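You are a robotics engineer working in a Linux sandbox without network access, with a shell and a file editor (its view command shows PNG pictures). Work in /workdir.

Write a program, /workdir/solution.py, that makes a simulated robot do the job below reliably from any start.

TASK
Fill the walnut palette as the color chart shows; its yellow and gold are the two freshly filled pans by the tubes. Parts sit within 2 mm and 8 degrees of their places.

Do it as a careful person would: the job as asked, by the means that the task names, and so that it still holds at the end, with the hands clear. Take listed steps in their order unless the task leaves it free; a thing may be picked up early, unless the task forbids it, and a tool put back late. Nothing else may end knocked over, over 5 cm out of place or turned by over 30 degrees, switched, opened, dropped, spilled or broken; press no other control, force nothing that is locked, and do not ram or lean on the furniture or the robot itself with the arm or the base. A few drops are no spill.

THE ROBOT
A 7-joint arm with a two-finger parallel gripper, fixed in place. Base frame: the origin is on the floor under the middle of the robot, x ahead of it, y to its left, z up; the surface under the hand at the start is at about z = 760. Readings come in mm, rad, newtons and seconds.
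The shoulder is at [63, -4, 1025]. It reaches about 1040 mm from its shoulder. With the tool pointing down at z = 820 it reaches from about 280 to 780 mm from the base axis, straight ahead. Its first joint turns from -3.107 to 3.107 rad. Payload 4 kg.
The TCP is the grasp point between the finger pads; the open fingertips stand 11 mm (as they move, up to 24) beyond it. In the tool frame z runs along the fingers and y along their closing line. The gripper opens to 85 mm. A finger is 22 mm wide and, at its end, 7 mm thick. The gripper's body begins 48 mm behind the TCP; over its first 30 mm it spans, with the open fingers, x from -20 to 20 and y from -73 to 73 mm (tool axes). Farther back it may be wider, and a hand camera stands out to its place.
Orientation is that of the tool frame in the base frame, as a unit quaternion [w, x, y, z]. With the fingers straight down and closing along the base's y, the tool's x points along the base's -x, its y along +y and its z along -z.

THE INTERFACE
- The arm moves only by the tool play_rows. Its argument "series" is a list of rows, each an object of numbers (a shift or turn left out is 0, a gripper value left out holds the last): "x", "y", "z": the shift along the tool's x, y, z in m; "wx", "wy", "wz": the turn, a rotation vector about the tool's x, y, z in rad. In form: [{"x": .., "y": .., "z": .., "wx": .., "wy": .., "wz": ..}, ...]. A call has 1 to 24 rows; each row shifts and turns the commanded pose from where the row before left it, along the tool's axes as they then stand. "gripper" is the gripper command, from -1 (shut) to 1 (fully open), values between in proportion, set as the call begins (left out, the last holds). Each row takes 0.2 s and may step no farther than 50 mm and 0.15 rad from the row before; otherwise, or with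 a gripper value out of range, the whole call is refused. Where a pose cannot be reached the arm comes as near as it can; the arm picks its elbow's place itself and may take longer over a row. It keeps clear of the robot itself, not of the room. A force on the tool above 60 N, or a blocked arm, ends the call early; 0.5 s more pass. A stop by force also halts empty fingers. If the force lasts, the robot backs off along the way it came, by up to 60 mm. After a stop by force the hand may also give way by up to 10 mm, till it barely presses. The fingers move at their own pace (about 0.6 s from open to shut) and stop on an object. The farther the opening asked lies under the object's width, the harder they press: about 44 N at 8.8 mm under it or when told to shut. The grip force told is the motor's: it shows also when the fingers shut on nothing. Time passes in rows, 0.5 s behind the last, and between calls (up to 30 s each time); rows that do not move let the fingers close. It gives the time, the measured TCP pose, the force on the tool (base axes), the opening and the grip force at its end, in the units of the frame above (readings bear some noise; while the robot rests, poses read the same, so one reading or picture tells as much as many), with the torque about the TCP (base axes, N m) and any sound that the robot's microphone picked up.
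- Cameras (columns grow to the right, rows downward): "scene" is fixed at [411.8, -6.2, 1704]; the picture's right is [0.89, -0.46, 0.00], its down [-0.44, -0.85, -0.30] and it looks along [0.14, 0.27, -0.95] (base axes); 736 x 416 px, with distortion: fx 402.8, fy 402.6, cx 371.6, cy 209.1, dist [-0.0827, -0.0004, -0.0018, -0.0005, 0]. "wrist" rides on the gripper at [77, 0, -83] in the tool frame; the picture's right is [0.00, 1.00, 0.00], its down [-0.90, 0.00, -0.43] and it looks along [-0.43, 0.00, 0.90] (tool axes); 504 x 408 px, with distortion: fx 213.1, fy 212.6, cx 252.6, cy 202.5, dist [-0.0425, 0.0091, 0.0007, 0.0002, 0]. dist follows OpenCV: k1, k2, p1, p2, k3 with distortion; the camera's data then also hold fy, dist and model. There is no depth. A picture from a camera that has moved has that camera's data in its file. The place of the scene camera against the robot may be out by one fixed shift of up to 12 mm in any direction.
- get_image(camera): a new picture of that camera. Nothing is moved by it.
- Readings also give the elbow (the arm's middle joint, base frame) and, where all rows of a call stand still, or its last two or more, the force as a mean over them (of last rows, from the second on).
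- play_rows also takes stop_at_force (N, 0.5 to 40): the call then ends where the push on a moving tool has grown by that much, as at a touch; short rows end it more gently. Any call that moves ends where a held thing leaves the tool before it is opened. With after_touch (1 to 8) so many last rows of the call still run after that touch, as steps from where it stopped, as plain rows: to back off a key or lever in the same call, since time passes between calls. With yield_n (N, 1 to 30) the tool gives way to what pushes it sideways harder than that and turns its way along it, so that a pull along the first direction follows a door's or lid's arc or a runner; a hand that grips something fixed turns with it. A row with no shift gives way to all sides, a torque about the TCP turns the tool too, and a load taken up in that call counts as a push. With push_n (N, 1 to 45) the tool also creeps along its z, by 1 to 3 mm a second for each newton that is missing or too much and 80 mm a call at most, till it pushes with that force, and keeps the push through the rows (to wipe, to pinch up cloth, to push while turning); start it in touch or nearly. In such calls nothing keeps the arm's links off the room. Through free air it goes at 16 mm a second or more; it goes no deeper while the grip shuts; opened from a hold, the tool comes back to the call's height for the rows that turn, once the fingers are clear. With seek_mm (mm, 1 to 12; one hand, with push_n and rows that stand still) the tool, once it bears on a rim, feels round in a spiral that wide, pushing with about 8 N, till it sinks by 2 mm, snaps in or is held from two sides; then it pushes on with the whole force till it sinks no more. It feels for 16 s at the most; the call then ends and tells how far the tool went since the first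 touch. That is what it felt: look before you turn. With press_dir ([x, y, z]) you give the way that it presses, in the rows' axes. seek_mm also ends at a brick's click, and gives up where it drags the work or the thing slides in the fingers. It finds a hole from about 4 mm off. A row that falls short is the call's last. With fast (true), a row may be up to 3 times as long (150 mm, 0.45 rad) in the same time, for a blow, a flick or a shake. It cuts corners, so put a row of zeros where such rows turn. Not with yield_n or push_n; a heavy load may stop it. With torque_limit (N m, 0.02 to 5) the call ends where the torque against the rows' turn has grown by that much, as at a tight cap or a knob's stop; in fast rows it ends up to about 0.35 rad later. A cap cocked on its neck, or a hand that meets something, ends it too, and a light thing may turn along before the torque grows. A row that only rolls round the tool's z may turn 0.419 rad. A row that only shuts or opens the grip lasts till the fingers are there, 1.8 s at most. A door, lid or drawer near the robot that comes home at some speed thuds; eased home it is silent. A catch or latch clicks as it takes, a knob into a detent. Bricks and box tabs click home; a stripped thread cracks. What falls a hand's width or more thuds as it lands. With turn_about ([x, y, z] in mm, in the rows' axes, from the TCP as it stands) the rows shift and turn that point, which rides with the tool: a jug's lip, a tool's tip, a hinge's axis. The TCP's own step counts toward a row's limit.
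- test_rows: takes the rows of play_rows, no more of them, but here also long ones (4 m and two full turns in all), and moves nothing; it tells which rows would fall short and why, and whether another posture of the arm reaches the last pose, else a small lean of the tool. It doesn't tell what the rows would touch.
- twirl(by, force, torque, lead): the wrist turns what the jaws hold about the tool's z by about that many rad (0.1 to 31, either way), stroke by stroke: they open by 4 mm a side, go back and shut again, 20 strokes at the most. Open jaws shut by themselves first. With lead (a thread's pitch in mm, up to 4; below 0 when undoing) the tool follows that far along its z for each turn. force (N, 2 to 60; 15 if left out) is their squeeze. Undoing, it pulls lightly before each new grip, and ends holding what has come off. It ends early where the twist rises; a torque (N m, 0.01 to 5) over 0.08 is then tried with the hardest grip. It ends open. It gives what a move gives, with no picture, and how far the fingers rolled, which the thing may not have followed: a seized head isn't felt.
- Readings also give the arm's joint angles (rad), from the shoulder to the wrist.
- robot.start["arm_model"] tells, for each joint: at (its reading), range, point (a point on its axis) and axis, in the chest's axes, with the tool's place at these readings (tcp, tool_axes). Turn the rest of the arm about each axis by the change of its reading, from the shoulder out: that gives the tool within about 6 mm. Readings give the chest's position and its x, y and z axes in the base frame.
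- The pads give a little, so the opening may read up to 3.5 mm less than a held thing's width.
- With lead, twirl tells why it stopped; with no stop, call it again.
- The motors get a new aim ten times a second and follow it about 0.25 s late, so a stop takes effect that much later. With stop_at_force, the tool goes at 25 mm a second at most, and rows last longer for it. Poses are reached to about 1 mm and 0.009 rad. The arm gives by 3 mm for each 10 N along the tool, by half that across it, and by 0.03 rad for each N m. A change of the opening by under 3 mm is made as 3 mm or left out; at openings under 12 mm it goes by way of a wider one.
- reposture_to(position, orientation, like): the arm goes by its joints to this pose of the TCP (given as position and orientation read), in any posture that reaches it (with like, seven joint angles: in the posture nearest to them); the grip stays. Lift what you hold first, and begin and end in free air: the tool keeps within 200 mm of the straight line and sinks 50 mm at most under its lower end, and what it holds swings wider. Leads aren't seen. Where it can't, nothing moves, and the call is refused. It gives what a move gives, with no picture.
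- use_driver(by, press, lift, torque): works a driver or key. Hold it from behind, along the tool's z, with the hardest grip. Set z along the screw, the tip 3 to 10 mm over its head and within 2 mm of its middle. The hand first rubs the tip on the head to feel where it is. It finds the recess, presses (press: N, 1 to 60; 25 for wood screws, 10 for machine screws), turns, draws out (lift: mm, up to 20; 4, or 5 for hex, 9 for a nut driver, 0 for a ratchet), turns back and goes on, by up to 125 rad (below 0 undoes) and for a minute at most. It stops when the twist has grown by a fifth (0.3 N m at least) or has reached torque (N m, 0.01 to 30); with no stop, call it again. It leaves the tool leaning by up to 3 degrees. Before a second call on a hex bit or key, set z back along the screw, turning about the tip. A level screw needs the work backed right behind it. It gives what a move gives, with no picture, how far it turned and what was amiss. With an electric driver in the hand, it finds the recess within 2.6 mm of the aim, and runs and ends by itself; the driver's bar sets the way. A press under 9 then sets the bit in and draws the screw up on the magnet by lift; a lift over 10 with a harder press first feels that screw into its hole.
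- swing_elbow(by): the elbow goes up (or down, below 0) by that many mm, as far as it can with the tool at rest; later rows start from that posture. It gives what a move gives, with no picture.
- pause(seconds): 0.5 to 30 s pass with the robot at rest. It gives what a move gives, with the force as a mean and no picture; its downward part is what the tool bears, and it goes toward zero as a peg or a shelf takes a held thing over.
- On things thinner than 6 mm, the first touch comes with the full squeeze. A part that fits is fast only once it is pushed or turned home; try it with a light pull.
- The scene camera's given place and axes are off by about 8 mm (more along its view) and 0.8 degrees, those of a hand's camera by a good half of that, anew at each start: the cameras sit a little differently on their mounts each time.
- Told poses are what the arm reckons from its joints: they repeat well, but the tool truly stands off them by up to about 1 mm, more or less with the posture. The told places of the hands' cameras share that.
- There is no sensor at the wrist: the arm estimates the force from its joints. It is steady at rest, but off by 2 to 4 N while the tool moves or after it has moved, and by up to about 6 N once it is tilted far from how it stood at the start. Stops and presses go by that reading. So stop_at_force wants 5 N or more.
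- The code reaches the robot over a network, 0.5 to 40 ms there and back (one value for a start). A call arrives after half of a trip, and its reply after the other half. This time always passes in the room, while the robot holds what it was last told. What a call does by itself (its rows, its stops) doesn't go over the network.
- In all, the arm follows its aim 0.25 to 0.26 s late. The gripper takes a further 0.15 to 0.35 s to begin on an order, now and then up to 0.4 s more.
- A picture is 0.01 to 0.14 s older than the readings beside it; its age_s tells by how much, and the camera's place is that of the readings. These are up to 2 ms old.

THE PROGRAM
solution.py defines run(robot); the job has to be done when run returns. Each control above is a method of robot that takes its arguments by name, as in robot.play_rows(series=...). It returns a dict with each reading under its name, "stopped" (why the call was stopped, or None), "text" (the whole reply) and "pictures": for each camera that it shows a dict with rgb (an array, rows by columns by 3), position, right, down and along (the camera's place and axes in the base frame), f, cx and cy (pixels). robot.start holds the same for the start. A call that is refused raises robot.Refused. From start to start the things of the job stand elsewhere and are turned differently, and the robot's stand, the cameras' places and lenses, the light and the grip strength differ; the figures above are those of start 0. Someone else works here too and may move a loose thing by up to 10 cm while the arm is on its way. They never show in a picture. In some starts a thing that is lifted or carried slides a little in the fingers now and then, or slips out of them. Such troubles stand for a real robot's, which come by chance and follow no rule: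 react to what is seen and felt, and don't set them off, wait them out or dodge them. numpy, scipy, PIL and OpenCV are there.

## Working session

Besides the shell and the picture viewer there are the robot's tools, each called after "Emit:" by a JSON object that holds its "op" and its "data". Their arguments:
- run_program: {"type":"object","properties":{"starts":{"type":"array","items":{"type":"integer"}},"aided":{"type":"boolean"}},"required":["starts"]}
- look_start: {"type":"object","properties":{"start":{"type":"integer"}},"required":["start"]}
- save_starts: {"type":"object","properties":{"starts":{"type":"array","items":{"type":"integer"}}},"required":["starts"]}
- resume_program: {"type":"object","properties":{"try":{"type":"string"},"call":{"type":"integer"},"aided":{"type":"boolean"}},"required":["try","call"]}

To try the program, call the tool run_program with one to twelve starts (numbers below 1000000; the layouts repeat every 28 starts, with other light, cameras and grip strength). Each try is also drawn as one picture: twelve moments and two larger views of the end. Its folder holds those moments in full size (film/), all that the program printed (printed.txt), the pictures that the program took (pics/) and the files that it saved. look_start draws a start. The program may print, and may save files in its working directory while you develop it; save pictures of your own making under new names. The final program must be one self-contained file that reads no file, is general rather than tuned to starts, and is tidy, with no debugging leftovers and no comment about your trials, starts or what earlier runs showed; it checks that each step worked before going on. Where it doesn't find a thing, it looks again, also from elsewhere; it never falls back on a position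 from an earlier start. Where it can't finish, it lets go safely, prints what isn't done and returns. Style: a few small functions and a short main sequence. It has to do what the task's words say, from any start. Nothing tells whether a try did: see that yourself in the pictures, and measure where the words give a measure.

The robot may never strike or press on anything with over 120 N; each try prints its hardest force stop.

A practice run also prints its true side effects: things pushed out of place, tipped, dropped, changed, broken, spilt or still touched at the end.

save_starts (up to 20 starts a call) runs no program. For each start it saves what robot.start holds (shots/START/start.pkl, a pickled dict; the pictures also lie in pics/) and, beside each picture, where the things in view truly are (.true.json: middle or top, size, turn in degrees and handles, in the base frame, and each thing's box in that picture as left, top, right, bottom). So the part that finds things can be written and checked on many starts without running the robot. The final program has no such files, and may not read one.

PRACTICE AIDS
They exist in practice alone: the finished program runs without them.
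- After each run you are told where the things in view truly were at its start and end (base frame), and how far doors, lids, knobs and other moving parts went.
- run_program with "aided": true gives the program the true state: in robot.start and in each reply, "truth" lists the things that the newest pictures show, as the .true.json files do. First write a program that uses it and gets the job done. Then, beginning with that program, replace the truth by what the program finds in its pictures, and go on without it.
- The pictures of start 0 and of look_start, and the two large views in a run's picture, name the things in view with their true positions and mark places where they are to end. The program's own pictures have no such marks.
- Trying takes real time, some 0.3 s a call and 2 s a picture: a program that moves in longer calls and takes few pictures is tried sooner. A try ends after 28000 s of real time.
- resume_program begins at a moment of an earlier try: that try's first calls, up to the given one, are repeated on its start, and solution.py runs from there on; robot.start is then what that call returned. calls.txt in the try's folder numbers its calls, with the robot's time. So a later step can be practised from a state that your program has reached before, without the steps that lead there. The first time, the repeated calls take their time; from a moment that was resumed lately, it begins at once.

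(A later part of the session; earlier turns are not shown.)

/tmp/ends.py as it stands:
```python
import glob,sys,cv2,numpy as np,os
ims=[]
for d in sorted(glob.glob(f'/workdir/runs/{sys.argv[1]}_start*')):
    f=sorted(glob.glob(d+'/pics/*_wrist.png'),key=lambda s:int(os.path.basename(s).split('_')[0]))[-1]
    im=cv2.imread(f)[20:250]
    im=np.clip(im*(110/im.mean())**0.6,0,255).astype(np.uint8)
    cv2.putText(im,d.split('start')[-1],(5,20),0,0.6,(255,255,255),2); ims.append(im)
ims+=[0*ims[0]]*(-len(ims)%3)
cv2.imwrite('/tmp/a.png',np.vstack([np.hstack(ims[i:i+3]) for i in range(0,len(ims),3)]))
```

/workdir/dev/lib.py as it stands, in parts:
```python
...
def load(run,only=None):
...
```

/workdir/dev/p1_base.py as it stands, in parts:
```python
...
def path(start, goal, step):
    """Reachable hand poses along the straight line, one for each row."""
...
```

Emit:
{"op": "run_program", "data": {"starts": [9802,9806,9812,9814,9815,9818,9823,9827,9805,9807,9808,9809]}}

```text
start 9802: the program ran to its end; ended at 754 s after 567 calls; force stops 0; side effects: none; picture: runs/071_start9802/film.png
truly, at the start (base frame, mm): arylide yellow deep half pan middle [486.0, 370.0, 765.0], turned 159.0 degrees; quinacridone gold half pan middle [592.0, 324.0, 765.0], turned 57.0 degrees; scarlet half pan middle [686.0, 107.0, 768.0], turned -58.0 degrees; rose half pan middle [364.0, 284.0, 771.0], turned 145.0 degrees; violet half pan middle [733.0, 6.0, 771.0], turned 170.0 degrees; cobalt half pan middle [528.0, -42.0, 771.0], turned 145.0 degrees; olive half pan middle [366.0, 366.0, 771.0], turned 54.0 degrees; slate half pan middle [306.0, 182.0, 771.0], turned -172.0 degrees; lemon whole pan middle [692.0, -50.0, 771.0], turned 90.0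 degrees; orange whole pan middle [398.0, 335.0, 771.0], turned 42.0 degrees; crimson whole pan middle [611.0, 31.0, 771.0], turned 48.0 degrees; prussian whole pan middle [310.0, 357.0, 770.0], turned 32.0 degrees; turquoise whole pan middle [564.0, -71.0, 771.0], turned 107.0 degrees; emerald whole pan middle [306.0, 243.0, 771.0], turned 51.0 degrees; chestnut whole pan middle [430.0, 303.0, 771.0], turned 36.0 degrees; black whole pan middle [643.0, 0.0, 771.0], turned 54.0 degrees
truly, at the end (base frame, mm): arylide yellow deep half pan middle [475.0, 265.0, 782.0], turned 45.0 degrees; quinacridone gold half pan middle [491.0, 250.0, 782.0], turned 44.0 degrees; scarlet half pan middle [506.0, 234.0, 782.0], turned -134.0 degrees; rose half pan middle [523.0, 219.0, 782.0], turned 45.0 degrees; violet half pan middle [538.0, 204.0, 782.0], turned 45.0 degrees; cobalt half pan middle [554.0, 187.0, 782.0], turned -135.0 degrees; olive half pan middle [568.0, 172.0, 782.0], turned -135.0 degrees; slate half pan middle [584.0, 156.0, 782.0], turned -134.0 degrees; lemon whole pan middle [447.0, 236.0, 782.0], turned 45.0 degrees; orange whole pan middle [462.0, 222.0, 782.0], turned -135.0 degrees; crimson whole pan middle [479.0, 206.0, 782.0], turned 45.0 degrees; prussian whole pan middle [494.0, 190.0, 782.0], turned -134.0 degrees; turquoise whole pan middle [510.0, 174.0, 782.0], turned 46.0 degrees; emerald whole pan middle [525.0, 159.0, 782.0], turned -134.0 degrees; chestnut whole pan middle [540.0, 143.0, 782.0], turned 46.0 degrees; black whole pan middle [556.0, 128.0, 782.0], turned -134.0 degrees
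brush: a move fell short (stopped in row 3: the held thing left the tool; the commanded pose is now the measured one)
The palette is filled.

start 9806: the program ran to its end; ended at 754 s after 565 calls; force stops 0; side effects: none; picture: runs/071_start9806/film.png
truly, at the start (base frame, mm): arylide yellow deep half pan middle [596.0, 66.0, 765.0], turned -36.0 degrees; quinacridone gold half pan middle [598.0, 10.0, 765.0], turned 12.0 degrees; scarlet half pan middle [462.0, -222.0, 771.0], turned -170.0 degrees; rose half pan middle [429.0, 164.0, 771.0], turned 80.0 degrees; violet half pan middle [468.0, -300.0, 771.0], turned -2.0 degrees; cobalt half pan middle [338.0, -210.0, 771.0], turned -2.0 degrees; olive half pan middle [483.0, 236.0, 769.0], turned 143.0 degrees; slate half pan middle [338.0, 110.0, 771.0], turned 2.0 degrees; lemon whole pan middle [379.0, -307.0, 771.0], turned -138.0 degrees; orange whole pan middle [511.0, 174.0, 769.0], turned 24.0 degrees; crimson whole pan middle [404.0, -210.0, 771.0], turned 3.0 degrees; prussian whole pan middle [436.0, 239.0, 769.0], turned 38.0 degrees; turquoise whole pan middle [345.0, -244.0, 771.0], turned 18.0 degrees; emerald whole pan middle [300.0, 159.0, 771.0], turned 96.0 degrees; chestnut whole pan middle [468.0, 110.0, 771.0], turned -9.0 degrees; black whole pan middle [404.0, -255.0, 771.0], turned 9.0 degrees
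truly, at the end (base frame, mm): arylide yellow deep half pan middle [474.0, 51.0, 782.0], turned 179.0 degrees; quinacridone gold half pan middle [474.0, 29.0, 782.0], turned 179.0 degrees; scarlet half pan middle [474.0, 7.0, 782.0], turned -179.0 degrees; rose half pan middle [474.0, -15.0, 782.0], turned 1.0 degrees; violet half pan middle [474.0, -37.0, 782.0], turned 0.0 degrees; cobalt half pan middle [474.0, -59.0, 782.0], turned -180.0 degrees; olive half pan middle [474.0, -82.0, 782.0], turned -180.0 degrees; slate half pan middle [474.0, -103.0, 782.0], turned 0.0 degrees; lemon whole pan middle [433.0, 51.0, 782.0], turned 180.0 degrees; orange whole pan middle [434.0, 29.0, 782.0], turned -180.0 degrees; crimson whole pan middle [434.0, 7.0, 782.0], turned 0.0 degrees; prussian whole pan middle [434.0, -15.0, 782.0], turned -1.0 degrees; turquoise whole pan middle [434.0, -37.0, 782.0], turned 0.0 degrees; emerald whole pan middle [434.0, -59.0, 782.0], turned 179.0 degrees; chestnut whole pan middle [434.0, -81.0, 782.0], turned -1.0 degrees; black whole pan middle [434.0, -103.0, 782.0], turned 179.0 degrees
olive: a move fell short (stopped in row 9: the held thing left the tool; the commanded pose is now the measured one)
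The palette is filled.

start 9812: the program ran to its end; ended at 783 s after 574 calls; force stops 0; side effects: none; picture: runs/071_start9812/film.png
truly, at the start (base frame, mm): arylide yellow deep half pan middle [564.0, 417.0, 765.0], turned -128.0 degrees; quinacridone gold half pan middle [628.0, 430.0, 765.0], turned 57.0 degrees; scarlet half pan middle [691.0, 183.0, 771.0], turned 46.0 degrees; rose half pan middle [388.0, 395.0, 771.0], turned 42.0 degrees; violet half pan middle [755.0, 119.0, 771.0], turned 43.0 degrees; cobalt half pan middle [584.0, 35.0, 770.0], turned -174.0 degrees; olive half pan middle [402.0, 496.0, 771.0], turned 3.0 degrees; slate half pan middle [349.0, 303.0, 771.0], turned -21.0 degrees; lemon whole pan middle [736.0, 65.0, 771.0], turned -74.0 degrees; orange whole pan middle [433.0, 441.0, 771.0], turned 42.0 degrees; crimson whole pan middle [646.0, 137.0, 771.0], turned 48.0 degrees; prussian whole pan middle [322.0, 429.0, 771.0], turned -6.0 degrees; turquoise whole pan middle [631.0, 59.0, 771.0], turned 37.0 degrees; emerald whole pan middle [341.0, 349.0, 771.0], turned 51.0 degrees; chestnut whole pan middle [465.0, 409.0, 771.0], turned 36.0 degrees; black whole pan middle [678.0, 106.0, 771.0], turned 54.0 degrees
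truly, at the end (base frame, mm): arylide yellow deep half pan middle [511.0, 372.0, 782.0], turned -135.0 degrees; quinacridone gold half pan middle [526.0, 356.0, 782.0], turned -135.0 degrees; scarlet half pan middle [543.0, 340.0, 782.0], turned 45.0 degrees; rose half pan middle [558.0, 325.0, 782.0], turned -135.0 degrees; violet half pan middle [574.0, 310.0, 782.0], turned 44.0 degrees; cobalt half pan middle [589.0, 294.0, 782.0], turned -136.0 degrees; olive half pan middle [605.0, 279.0, 782.0], turned 45.0 degrees; slate half pan middle [620.0, 263.0, 782.0], turned -135.0 degrees; lemon whole pan middle [482.0, 343.0, 782.0], turned -135.0 degrees; orange whole pan middle [499.0, 327.0, 782.0], turned -136.0 degrees; crimson whole pan middle [514.0, 312.0, 782.0], turned 45.0 degrees; prussian whole pan middle [529.0, 296.0, 782.0], turned -135.0 degrees; turquoise whole pan middle [545.0, 280.0, 782.0], turned 45.0 degrees; emerald whole pan middle [561.0, 265.0, 782.0], turned 45.0 degrees; chestnut whole pan middle [576.0, 249.0, 782.0], turned 45.0 degrees; black whole pan middle [591.0, 235.0, 782.0], turned -135.0 degrees
slate: a move fell short (stopped in row 11: the held thing left the tool; the commanded pose is now the measured one)
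The palette is filled.

start 9814: the program ran to its end; ended at 758 s after 554 calls; force stops 0; side effects: none; picture: runs/071_start9814/film.png
truly, at the start (base frame, mm): arylide yellow deep half pan middle [415.0, 596.0, 765.0], turned 27.0 degrees; quinacridone gold half pan middle [522.0, 536.0, 765.0], turned 57.0 degrees; scarlet half pan middle [585.0, 289.0, 771.0], turned 46.0 degrees; rose half pan middle [282.0, 501.0, 771.0], turned 42.0 degrees; violet half pan middle [669.0, 261.0, 768.0], turned 141.0 degrees; cobalt half pan middle [493.0, 197.0, 771.0], turned 43.0 degrees; olive half pan middle [295.0, 579.0, 771.0], turned 54.0 degrees; slate half pan middle [254.0, 422.0, 771.0], turned -42.0 degrees; lemon whole pan middle [628.0, 190.0, 771.0], turned -16.0 degrees; orange whole pan middle [372.0, 564.0, 769.0], turned -93.0 degrees; crimson whole pan middle [540.0, 243.0, 771.0], turned 48.0 degrees; prussian whole pan middle [198.0, 536.0, 769.0], turned -151.0 degrees; turquoise whole pan middle [486.0, 141.0, 771.0], turned -84.0 degrees; emerald whole pan middle [206.0, 461.0, 771.0], turned -4.0 degrees; chestnut whole pan middle [382.0, 516.0, 771.0], turned -130.0 degrees; black whole pan middle [572.0, 212.0, 771.0], turned 54.0 degrees
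truly, at the end (base frame, mm): arylide yellow deep half pan middle [405.0, 478.0, 782.0], turned -136.0 degrees; quinacridone gold half pan middle [421.0, 462.0, 782.0], turned -135.0 degrees; scarlet half pan middle [436.0, 446.0, 782.0], turned 44.0 degrees; rose half pan middle [451.0, 430.0, 782.0], turned -135.0 degrees; violet half pan middle [467.0, 415.0, 782.0], turned 44.0 degrees; cobalt half pan middle [482.0, 400.0, 782.0], turned -136.0 degrees; olive half pan middle [499.0, 384.0, 782.0], turned 44.0 degrees; slate half pan middle [514.0, 368.0, 782.0], turned 45.0 degrees; lemon whole pan middle [376.0, 449.0, 782.0], turned -136.0 degrees; orange whole pan middle [392.0, 434.0, 782.0], turned 44.0 degrees; crimson whole pan middle [407.0, 418.0, 782.0], turned 44.0 degrees; prussian whole pan middle [423.0, 402.0, 782.0], turned 43.0 degrees; turquoise whole pan middle [439.0, 387.0, 782.0], turned -136.0 degrees; emerald whole pan middle [455.0, 372.0, 782.0], turned 45.0 degrees; chestnut whole pan middle [470.0, 355.0, 782.0], turned -136.0 degrees; black whole pan middle [485.0, 340.0, 782.0], turned -136.0 degrees
The palette is filled.

start 9815: the program ran to its end; ended at 902 s after 635 calls; force stops 0; side effects: none; picture: runs/071_start9815/film.png
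truly, at the start (base frame, mm): arylide yellow deep half pan middle [564.0, -39.0, 765.0], turned -144.0 degrees; quinacridone gold half pan middle [598.0, -90.0, 765.0], turned 12.0 degrees; scarlet half pan middle [468.0, -310.0, 771.0], turned 1.0 degrees; rose half pan middle [404.0, 55.0, 771.0], turned -3.0 degrees; violet half pan middle [455.0, -434.0, 769.0], turned -85.0 degrees; cobalt half pan middle [349.0, -275.0, 771.0], turned -170.0 degrees; olive half pan middle [497.0, 118.0, 771.0], turned -108.0 degrees; slate half pan middle [338.0, 10.0, 771.0], turned 2.0 degrees; lemon whole pan middle [368.0, -437.0, 769.0], turned 22.0 degrees; orange whole pan middle [468.0, 55.0, 771.0], turned -3.0 degrees; crimson whole pan middle [384.0, -316.0, 771.0], turned -23.0 degrees; prussian whole pan middle [406.0, 125.0, 771.0], turned 66.0 degrees; turquoise whole pan middle [302.0, -398.0, 771.0], turned -56.0 degrees; emerald whole pan middle [308.0, 74.0, 771.0], turned -4.0 degrees; chestnut whole pan middle [506.0, 11.0, 770.0], turned 161.0 degrees; black whole pan middle [404.0, -355.0, 771.0], turned 9.0 degrees
truly, at the end (base frame, mm): arylide yellow deep half pan middle [474.0, -49.0, 782.0], turned 179.0 degrees; quinacridone gold half pan middle [474.0, -72.0, 782.0], turned 179.0 degrees; scarlet half pan middle [474.0, -93.0, 782.0], turned -1.0 degrees; rose half pan middle [474.0, -115.0, 782.0], turned -180.0 degrees; violet half pan middle [474.0, -137.0, 782.0], turned -1.0 degrees; cobalt half pan middle [474.0, -159.0, 782.0], turned -1.0 degrees; olive half pan middle [474.0, -181.0, 782.0], turned -1.0 degrees; slate half pan middle [474.0, -203.0, 782.0], turned 0.0 degrees; lemon whole pan middle [434.0, -49.0, 782.0],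 turned -1.0 degrees; orange whole pan middle [434.0, -71.0, 782.0], turned 179.0 degrees; crimson whole pan middle [434.0, -93.0, 782.0], turned -1.0 degrees; prussian whole pan middle [434.0, -115.0, 782.0], turned -1.0 degrees; turquoise whole pan middle [434.0, -137.0, 782.0], turned -1.0 degrees; emerald whole pan middle [433.0, -159.0, 782.0], turned 0.0 degrees; chestnut whole pan middle [434.0, -181.0, 782.0], turned 179.0 degrees; black whole pan middle [434.0, -203.0, 782.0], turned 179.0 degrees
The palette is filled.

start 9818: the program ran to its end; ended at 774 s after 579 calls; force stops 0; side effects: none; picture: runs/071_start9818/film.png
truly, at the start (base frame, mm): arylide yellow deep half pan middle [552.0, -59.0, 765.0], turned 128.0 degrees; quinacridone gold half pan middle [598.0, -140.0, 765.0], turned 12.0 degrees; scarlet half pan middle [495.0, -369.0, 771.0], turned 128.0 degrees; rose half pan middle [384.0, -5.0, 771.0], turned -50.0 degrees; violet half pan middle [470.0, -465.0, 771.0], turned 98.0 degrees; cobalt half pan middle [281.0, -378.0, 768.0], turned -70.0 degrees; olive half pan middle [495.0, 53.0, 771.0], turned -80.0 degrees; slate half pan middle [285.0, -28.0, 769.0], turned -179.0 degrees; lemon whole pan middle [376.0, -447.0, 771.0], turned -108.0 degrees; orange whole pan middle [468.0, 5.0, 771.0], turned -3.0 degrees; crimson whole pan middle [419.0, -364.0, 771.0], turned -101.0 degrees; prussian whole pan middle [442.0, 90.0, 769.0], turned -31.0 degrees; turquoise whole pan middle [338.0, -405.0, 771.0], turned -8.0 degrees; emerald whole pan middle [338.0, 5.0, 771.0], turned 6.0 degrees; chestnut whole pan middle [468.0, -40.0, 771.0], turned -9.0 degrees; black whole pan middle [404.0,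 -405.0, 771.0], turned 9.0 degrees
truly, at the end (base frame, mm): arylide yellow deep half pan middle [473.0, -98.0, 782.0], turned 1.0 degrees; quinacridone gold half pan middle [473.0, -121.0, 782.0], turned 0.0 degrees; scarlet half pan middle [474.0, -143.0, 782.0], turned 0.0 degrees; rose half pan middle [473.0, -165.0, 782.0], turned -180.0 degrees; violet half pan middle [474.0, -187.0, 782.0], turned 1.0 degrees; cobalt half pan middle [474.0, -209.0, 782.0], turned 0.0 degrees; olive half pan middle [473.0, -231.0, 782.0], turned 1.0 degrees; slate half pan middle [474.0, -252.0, 782.0], turned 0.0 degrees; lemon whole pan middle [433.0, -99.0, 782.0], turned -179.0 degrees; orange whole pan middle [433.0, -120.0, 782.0], turned -180.0 degrees; crimson whole pan middle [433.0, -143.0, 782.0], turned -179.0 degrees; prussian whole pan middle [433.0, -165.0, 782.0], turned -179.0 degrees; turquoise whole pan middle [433.0, -187.0, 782.0], turned 1.0 degrees; emerald whole pan middle [433.0, -209.0, 782.0], turned -179.0 degrees; chestnut whole pan middle [434.0, -231.0, 782.0], turned 1.0 degrees; black whole pan middle [433.0, -253.0, 782.0], turned -179.0 degrees
The palette is filled.

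start 9823: the program ran to its end; ended at 795 s after 585 calls; force stops 0; side effects: none; picture: runs/071_start9823/film.png
truly, at the start (base frame, mm): arylide yellow deep half pan middle [518.0, 342.0, 765.0], turned -8.0 degrees; quinacridone gold half pan middle [522.0, 395.0, 765.0], turned 57.0 degrees; scarlet half pan middle [609.0, 161.0, 771.0], turned 0.0 degrees; rose half pan middle [282.0, 360.0, 771.0], turned 42.0 degrees; violet half pan middle [649.0, 84.0, 771.0], turned 43.0 degrees; cobalt half pan middle [471.0, 78.0, 771.0], turned -123.0 degrees; olive half pan middle [315.0, 468.0, 770.0], turned -72.0 degrees; slate half pan middle [233.0, 234.0, 768.0], turned -76.0 degrees; lemon whole pan middle [614.0, 21.0, 771.0], turned 81.0 degrees; orange whole pan middle [310.0, 402.0, 771.0], turned 151.0 degrees; crimson whole pan middle [540.0, 102.0, 771.0], turned 48.0 degrees; prussian whole pan middle [250.0, 392.0, 771.0], turned 38.0 degrees; turquoise whole pan middle [541.0, 19.0, 771.0], turned -94.0 degrees; emerald whole pan middle [194.0, 308.0, 771.0], turned -58.0 degrees; chestnut whole pan middle [359.0, 373.0, 771.0], turned 36.0 degrees; black whole pan middle [572.0, 70.0, 771.0], turned 54.0 degrees
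truly, at the end (base frame, mm): arylide yellow deep half pan middle [404.0, 336.0, 782.0], turned -135.0 degrees; quinacridone gold half pan middle [420.0, 320.0, 782.0], turned -136.0 degrees; scarlet half pan middle [436.0, 305.0, 782.0], turned -135.0 degrees; rose half pan middle [452.0, 289.0, 782.0], turned -136.0 degrees; violet half pan middle [467.0, 274.0, 782.0], turned 45.0 degrees; cobalt half pan middle [483.0, 258.0, 782.0], turned 45.0 degrees; olive half pan middle [499.0, 243.0, 782.0], turned 45.0 degrees; slate half pan middle [513.0, 227.0, 782.0], turned 45.0 degrees; lemon whole pan middle [376.0, 308.0, 782.0], turned 44.0 degrees; orange whole pan middle [392.0, 292.0, 782.0], turned 44.0 degrees; crimson whole pan middle [408.0, 277.0, 782.0], turned 44.0 degrees; prussian whole pan middle [423.0, 261.0, 782.0], turned -135.0 degrees; turquoise whole pan middle [439.0, 246.0, 782.0], turned -136.0 degrees; emerald whole pan middle [454.0, 230.0, 782.0], turned 44.0 degrees; chestnut whole pan middle [470.0, 214.0, 782.0], turned 44.0 degrees; black whole pan middle [486.0, 199.0, 782.0], turned -137.0 degrees
The palette is filled.

start 9827: the program ran to its end; ended at 760 s after 562 calls; force stops 0; side effects: none; picture: runs/071_start9827/film.png
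truly, at the start (base frame, mm): arylide yellow deep half pan middle [451.0, 391.0, 765.0], turned -137.0 degrees; quinacridone gold half pan middle [451.0, 465.0, 765.0], turned 57.0 degrees; scarlet half pan middle [515.0, 218.0, 771.0], turned 46.0 degrees; rose half pan middle [241.0, 453.0, 771.0], turned -95.0 degrees; violet half pan middle [578.0, 154.0, 771.0], turned 43.0 degrees; cobalt half pan middle [429.0, 148.0, 771.0], turned -11.0 degrees; olive half pan middle [225.0, 508.0, 771.0], turned 54.0 degrees; slate half pan middle [146.0, 321.0, 768.0], turned -68.0 degrees; lemon whole pan middle [554.0, 117.0, 771.0], turned -111.0 degrees; orange whole pan middle [274.0, 512.0, 769.0], turned 138.0 degrees; crimson whole pan middle [469.0, 173.0, 771.0], turned 48.0 degrees; prussian whole pan middle [196.0, 487.0, 771.0], turned 123.0 degrees; turquoise whole pan middle [428.0, 58.0, 771.0], turned 79.0 degrees; emerald whole pan middle [176.0, 405.0, 771.0], turned 56.0 degrees; chestnut whole pan middle [300.0, 451.0, 771.0], turned -142.0 degrees; black whole pan middle [501.0, 141.0, 771.0], turned 54.0 degrees
truly, at the end (base frame, mm): arylide yellow deep half pan middle [334.0, 407.0, 782.0], turned 45.0 degrees; quinacridone gold half pan middle [349.0, 391.0, 782.0], turned -135.0 degrees; scarlet half pan middle [365.0, 376.0, 782.0], turned 45.0 degrees; rose half pan middle [381.0, 361.0, 782.0], turned -135.0 degrees; violet half pan middle [396.0, 345.0, 782.0], turned 44.0 degrees; cobalt half pan middle [413.0, 329.0, 782.0], turned 44.0 degrees; olive half pan middle [427.0, 313.0, 782.0], turned 45.0 degrees; slate half pan middle [444.0, 298.0, 782.0], turned 45.0 degrees; lemon whole pan middle [306.0, 378.0, 782.0], turned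 -135.0 degrees; orange whole pan middle [321.0, 363.0, 782.0], turned 45.0 degrees; crimson whole pan middle [337.0, 347.0, 782.0], turned 45.0 degrees; prussian whole pan middle [352.0, 332.0, 782.0], turned 45.0 degrees; turquoise whole pan middle [368.0, 316.0, 782.0], turned 45.0 degrees; emerald whole pan middle [384.0, 301.0, 782.0], turned 45.0 degrees; chestnut whole pan middle [400.0, 285.0, 782.0], turned -135.0 degrees; black whole pan middle [415.0, 270.0, 782.0], turned -136.0 degrees
The palette is filled.

start 9805: the program ran to its end; ended at 672 s after 501 calls; force stops 0; side effects: none; picture: runs/071_start9805/film.png
truly, at the start (base frame, mm): arylide yellow deep half pan middle [589.0, 452.0, 765.0], turned 13.0 degrees; quinacridone gold half pan middle [572.0, 398.0, 765.0], turned -107.0 degrees; scarlet half pan middle [752.0, 167.0, 771.0], turned -23.0 degrees; rose half pan middle [423.0, 360.0, 771.0], turned 42.0 degrees; violet half pan middle [800.0, 59.0, 771.0], turned -49.0 degrees; cobalt half pan middle [626.0, 42.0, 771.0], turned -144.0 degrees; olive half pan middle [437.0, 437.0, 771.0], turned 54.0 degrees; slate half pan middle [384.0, 268.0, 771.0], turned 116.0 degrees; lemon whole pan middle [745.0, 38.0, 771.0], turned 48.0 degrees; orange whole pan middle [469.0, 405.0, 771.0], turned 42.0 degrees; crimson whole pan middle [682.0, 102.0, 771.0], turned 48.0 degrees; prussian whole pan middle [370.0, 422.0, 769.0], turned 66.0 degrees; turquoise whole pan middle [667.0, 24.0, 771.0], turned 37.0 degrees; emerald whole pan middle [377.0, 313.0, 771.0], turned 51.0 degrees; chestnut whole pan middle [500.0, 374.0, 771.0], turned 36.0 degrees; black whole pan middle [713.0, 70.0, 771.0], turned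 54.0 degrees
truly, at the end (base frame, mm): arylide yellow deep half pan middle [546.0, 336.0, 782.0], turned -135.0 degrees; quinacridone gold half pan middle [562.0, 321.0, 782.0], turned -136.0 degrees; scarlet half pan middle [577.0, 305.0, 782.0], turned -136.0 degrees; rose half pan middle [593.0, 290.0, 782.0], turned -134.0 degrees; violet half pan middle [608.0, 274.0, 782.0], turned -134.0 degrees; cobalt half pan middle [625.0, 258.0, 782.0], turned 45.0 degrees; olive half pan middle [640.0, 243.0, 782.0], turned -136.0 degrees; slate half pan middle [656.0, 227.0, 782.0], turned -136.0 degrees; lemon whole pan middle [518.0, 308.0, 782.0], turned 45.0 degrees; orange whole pan middle [533.0, 292.0, 782.0], turned -136.0 degrees; crimson whole pan middle [549.0, 276.0, 782.0], turned 44.0 degrees; prussian whole pan middle [564.0, 261.0, 782.0], turned 45.0 degrees; turquoise whole pan middle [580.0, 245.0, 782.0], turned 45.0 degrees; emerald whole pan middle [596.0, 230.0, 782.0], turned -135.0 degrees; chestnut whole pan middle [611.0, 214.0, 782.0], turned 44.0 degrees; black whole pan middle [626.0, 199.0, 782.0], turned -135.0 degrees
The palette is filled.

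start 9807: the program ran to its end; ended at 726 s after 543 calls; force stops 0; side effects: none; picture: runs/071_start9807/film.png
truly, at the start (base frame, mm): arylide yellow deep half pan middle [576.0, -67.0, 765.0], turned -100.0 degrees; quinacridone gold half pan middle [533.0, -145.0, 765.0], turned 89.0 degrees; scarlet half pan middle [506.0, -360.0, 769.0], turned -66.0 degrees; rose half pan middle [403.0, 44.0, 771.0], turned 67.0 degrees; violet half pan middle [503.0, -488.0, 770.0], turned 142.0 degrees; cobalt half pan middle [301.0, -335.0, 771.0], turned 37.0 degrees; olive half pan middle [499.0, 88.0, 768.0], turned -178.0 degrees; slate half pan middle [359.0, -53.0, 771.0], turned 59.0 degrees; lemon whole pan middle [404.0, -450.0, 771.0], turned 3.0 degrees; orange whole pan middle [468.0, 5.0, 771.0], turned -3.0 degrees; crimson whole pan middle [404.0, -360.0, 771.0], turned 3.0 degrees; prussian whole pan middle [376.0, 89.0, 769.0], turned 59.0 degrees; turquoise whole pan middle [307.0, -424.0, 771.0], turned -13.0 degrees; emerald whole pan middle [338.0, 5.0, 771.0], turned 6.0 degrees; chestnut whole pan middle [468.0, -40.0, 771.0], turned -9.0 degrees; black whole pan middle [404.0, -405.0, 771.0], turned 9.0 degrees
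truly, at the end (base frame, mm): arylide yellow deep half pan middle [473.0, -99.0, 782.0], turned 180.0 degrees; quinacridone gold half pan middle [474.0, -121.0, 782.0], turned 0.0 degrees; scarlet half pan middle [474.0, -143.0, 782.0], turned -180.0 degrees; rose half pan middle [474.0, -165.0, 782.0], turned -1.0 degrees; violet half pan middle [474.0, -187.0, 782.0], turned 179.0 degrees; cobalt half pan middle [474.0, -209.0, 782.0], turned -179.0 degrees; olive half pan middle [474.0, -232.0, 782.0], turned 180.0 degrees; slate half pan middle [473.0, -254.0, 782.0], turned -179.0 degrees; lemon whole pan middle [434.0, -99.0, 782.0], turned 0.0 degrees; orange whole pan middle [433.0, -122.0, 782.0], turned 180.0 degrees; crimson whole pan middle [433.0, -143.0, 782.0], turned 0.0 degrees; prussian whole pan middle [434.0, -165.0, 782.0], turned -180.0 degrees; turquoise whole pan middle [433.0, -187.0, 782.0], turned 1.0 degrees; emerald whole pan middle [434.0, -209.0, 782.0], turned 180.0 degrees; chestnut whole pan middle [434.0, -231.0, 782.0], turned 1.0 degrees; black whole pan middle [434.0, -253.0, 782.0], turned -179.0 degrees
The palette is filled.

start 9808: the program ran to its end; ended at 667 s after 499 calls; force stops 0; side effects: none; picture: runs/071_start9808/film.png
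truly, at the start (base frame, mm): arylide yellow deep half pan middle [583.0, 404.0, 765.0], turned 45.0 degrees; quinacridone gold half pan middle [548.0, 476.0, 765.0], turned -15.0 degrees; scarlet half pan middle [656.0, 218.0, 771.0], turned 46.0 degrees; rose half pan middle [353.0, 431.0, 771.0], turned 42.0 degrees; violet half pan middle [696.0, 150.0, 771.0], turned -46.0 degrees; cobalt half pan middle [502.0, 108.0, 768.0], turned 157.0 degrees; olive half pan middle [366.0, 508.0, 771.0], turned 54.0 degrees; slate half pan middle [305.0, 320.0, 771.0], turned 68.0 degrees; lemon whole pan middle [684.0, 66.0, 769.0], turned -121.0 degrees; orange whole pan middle [398.0, 476.0, 771.0], turned 42.0 degrees; crimson whole pan middle [607.0, 188.0, 771.0], turned -132.0 degrees; prussian whole pan middle [315.0, 492.0, 771.0], turned -14.0 degrees; turquoise whole pan middle [596.0, 94.0, 771.0], turned 37.0 degrees; emerald whole pan middle [255.0, 370.0, 771.0], turned -64.0 degrees; chestnut whole pan middle [430.0, 444.0, 771.0], turned 36.0 degrees; black whole pan middle [643.0, 141.0, 771.0], turned 54.0 degrees
truly, at the end (base frame, mm): arylide yellow deep half pan middle [476.0, 407.0, 782.0], turned 44.0 degrees; quinacridone gold half pan middle [491.0, 391.0, 782.0], turned -136.0 degrees; scarlet half pan middle [507.0, 376.0, 782.0], turned 45.0 degrees; rose half pan middle [522.0, 360.0, 782.0], turned -135.0 degrees; violet half pan middle [538.0, 344.0, 782.0], turned -135.0 degrees; cobalt half pan middle [554.0, 328.0, 782.0], turned -135.0 degrees; olive half pan middle [569.0, 314.0, 782.0], turned 45.0 degrees; slate half pan middle [584.0, 298.0, 782.0], turned -135.0 degrees; lemon whole pan middle [447.0, 378.0, 782.0],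 turned -135.0 degrees; orange whole pan middle [463.0, 363.0, 782.0], turned -136.0 degrees; crimson whole pan middle [478.0, 347.0, 782.0], turned -136.0 degrees; prussian whole pan middle [494.0, 331.0, 782.0], turned -135.0 degrees; turquoise whole pan middle [510.0, 316.0, 782.0], turned 44.0 degrees; emerald whole pan middle [525.0, 300.0, 782.0], turned 45.0 degrees; chestnut whole pan middle [540.0, 285.0, 782.0], turned 44.0 degrees; black whole pan middle [556.0, 269.0, 782.0], turned -136.0 degrees
The palette is filled.

start 9809: the program ran to its end; ended at 688 s after 511 calls; force stops 0; side effects: none; picture: runs/071_start9809/film.png
truly, at the start (base frame, mm): arylide yellow deep half pan middle [455.0, 385.0, 765.0], turned 49.0 degrees; quinacridone gold half pan middle [354.0, 504.0, 765.0], turned 115.0 degrees; scarlet half pan middle [515.0, 218.0, 771.0], turned 46.0 degrees; rose half pan middle [211.0, 431.0, 771.0], turned 42.0 degrees; violet half pan middle [605.0, 165.0, 771.0], turned -171.0 degrees; cobalt half pan middle [423.0, 126.0, 771.0], turned 43.0 degrees; olive half pan middle [272.0, 522.0, 768.0], turned -33.0 degrees; slate half pan middle [200.0, 333.0, 771.0], turned 17.0 degrees; lemon whole pan middle [508.0, 69.0, 771.0], turned -111.0 degrees; orange whole pan middle [241.0, 460.0, 771.0], turned -134.0 degrees; crimson whole pan middle [470.0, 173.0, 771.0], turned 48.0 degrees; prussian whole pan middle [140.0, 454.0, 771.0], turned -165.0 degrees; turquoise whole pan middle [455.0, 94.0, 771.0], turned 37.0 degrees; emerald whole pan middle [144.0, 359.0, 771.0], turned -41.0 degrees; chestnut whole pan middle [288.0, 444.0, 771.0], turned 36.0 degrees; black whole pan middle [501.0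, 141.0, 771.0], turned 54.0 degrees
truly, at the end (base frame, mm): arylide yellow deep half pan middle [334.0, 406.0, 782.0], turned 44.0 degrees; quinacridone gold half pan middle [349.0, 391.0, 782.0], turned 45.0 degrees; scarlet half pan middle [365.0, 376.0, 782.0], turned 45.0 degrees; rose half pan middle [381.0, 360.0, 782.0], turned -135.0 degrees; violet half pan middle [396.0, 344.0, 782.0], turned 45.0 degrees; cobalt half pan middle [413.0, 328.0, 782.0], turned -135.0 degrees; olive half pan middle [428.0, 313.0, 782.0], turned 44.0 degrees; slate half pan middle [443.0, 298.0, 782.0], turned 45.0 degrees; lemon whole pan middle [306.0, 378.0, 782.0], turned -135.0 degrees; orange whole pan middle [322.0, 363.0, 782.0], turned 44.0 degrees; crimson whole pan middle [337.0, 347.0, 782.0], turned 45.0 degrees; prussian whole pan middle [353.0, 332.0, 782.0], turned 45.0 degrees; turquoise whole pan middle [368.0, 316.0, 782.0], turned 44.0 degrees; emerald whole pan middle [384.0, 300.0, 782.0], turned 44.0 degrees; chestnut whole pan middle [400.0, 285.0, 782.0], turned 45.0 degrees; black whole pan middle [415.0, 269.0, 782.0], turned -136.0 degrees
The palette is filled.
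```

```bash
cd /workdir; python3 /tmp/emp.py 071 | cut -c15-; cp /tmp/a.png /tmp/b.png; python3 - <<'E'
s=open('/tmp/ends.py').read()
s=s.replace("import glob,","import json,glob,").replace("f=sorted(glob.glob(d+'/pics/*_wrist.png'),key=lambda s:int(os.path.basename(s).split('_')[0]))[-1]","""fs=sorted(glob.glob(d+'/pics/*_wrist.png'),key=lambda s:int(os.path.basename(s).split('_')[0]))
    G={2:(592,324),6:(598,10),12:(628,430),14:(522,536),15:(598,-90),18:(598,-140),23:(522,394),27:(451,465)}.get(int(d.split('start')[-1])%28,(0,0))
    f=[f for f in fs if np.linalg.norm(np.array(json.load(open(f.replace('.png','.json')))['position'][:2])-G)>55][-1]""")
open('/tmp/ends.py','w').write(s)
E
python3 /tmp/ends.py 071
```

```text
071_start9802 126 [112, 124, 125]
071_start9806 123 [109, 121, 122]
071_start9812 126 [112, 124, 125]
071_start9814 118 [104, 116, 117]
071_start9815 147 [129, 130, 133, 145, 146]
071_start9818 124 [110, 122, 123]
071_start9823 130 [112, 113, 116, 128, 129]
071_start9827 120 [106, 118, 119]
```

View /tmp/a.png

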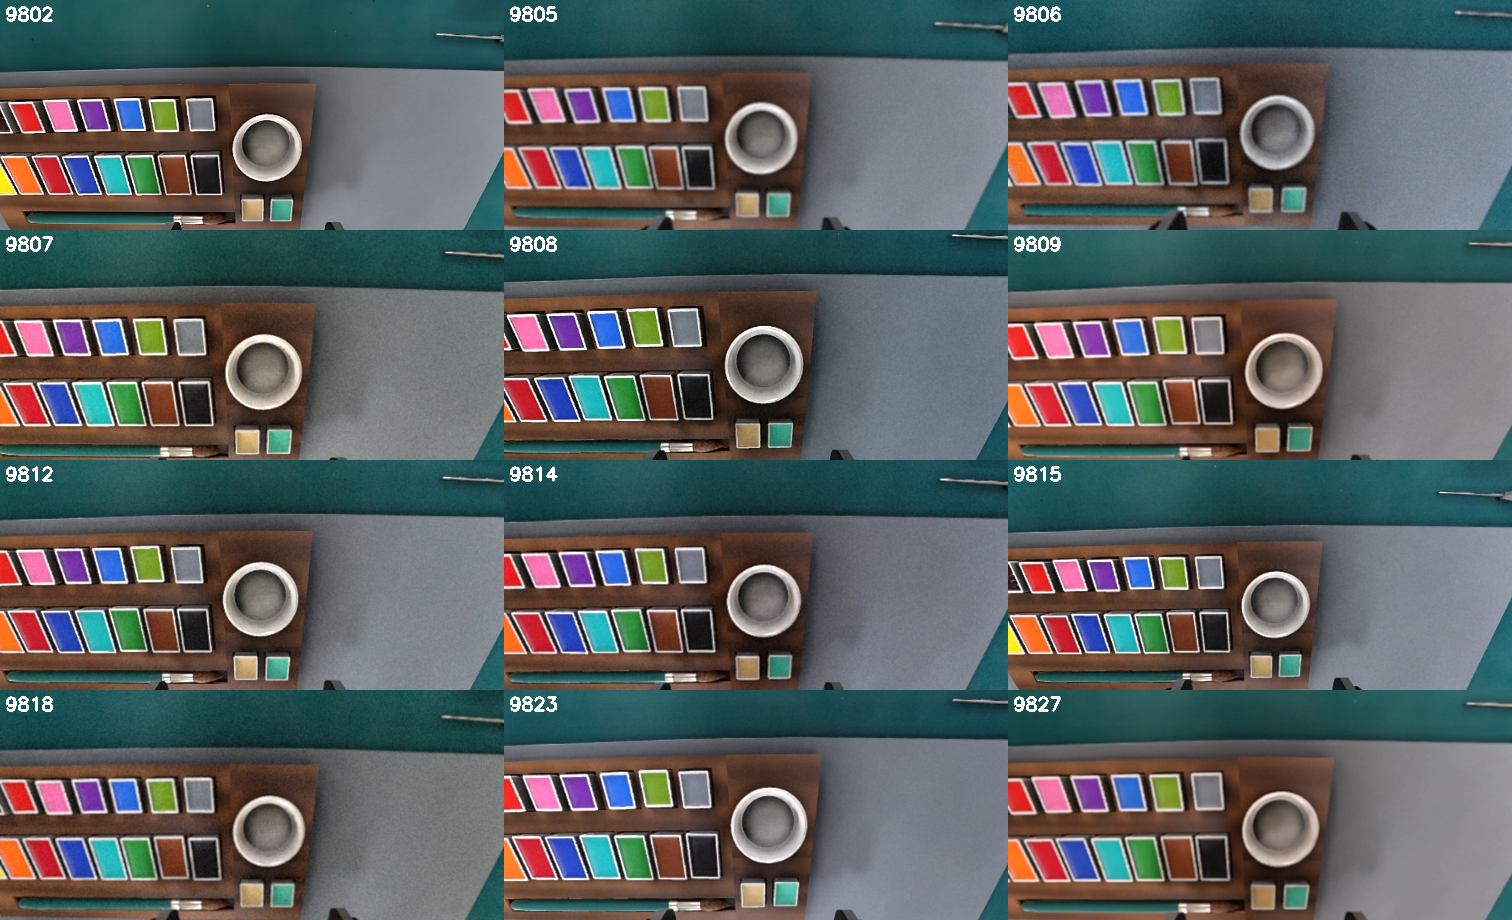

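View /tmp/b.png

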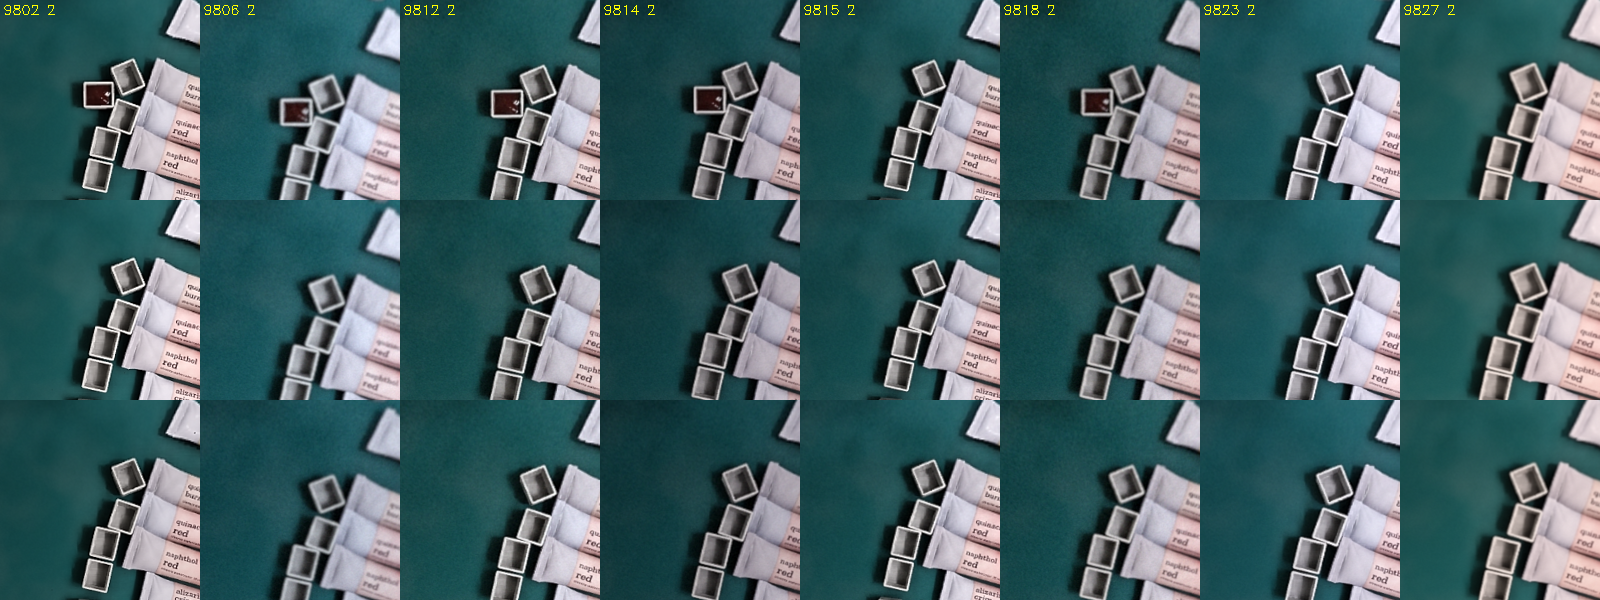

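```bash
cd /workdir; cmp solution.py final_v4.py && echo same
```

```text
same
```

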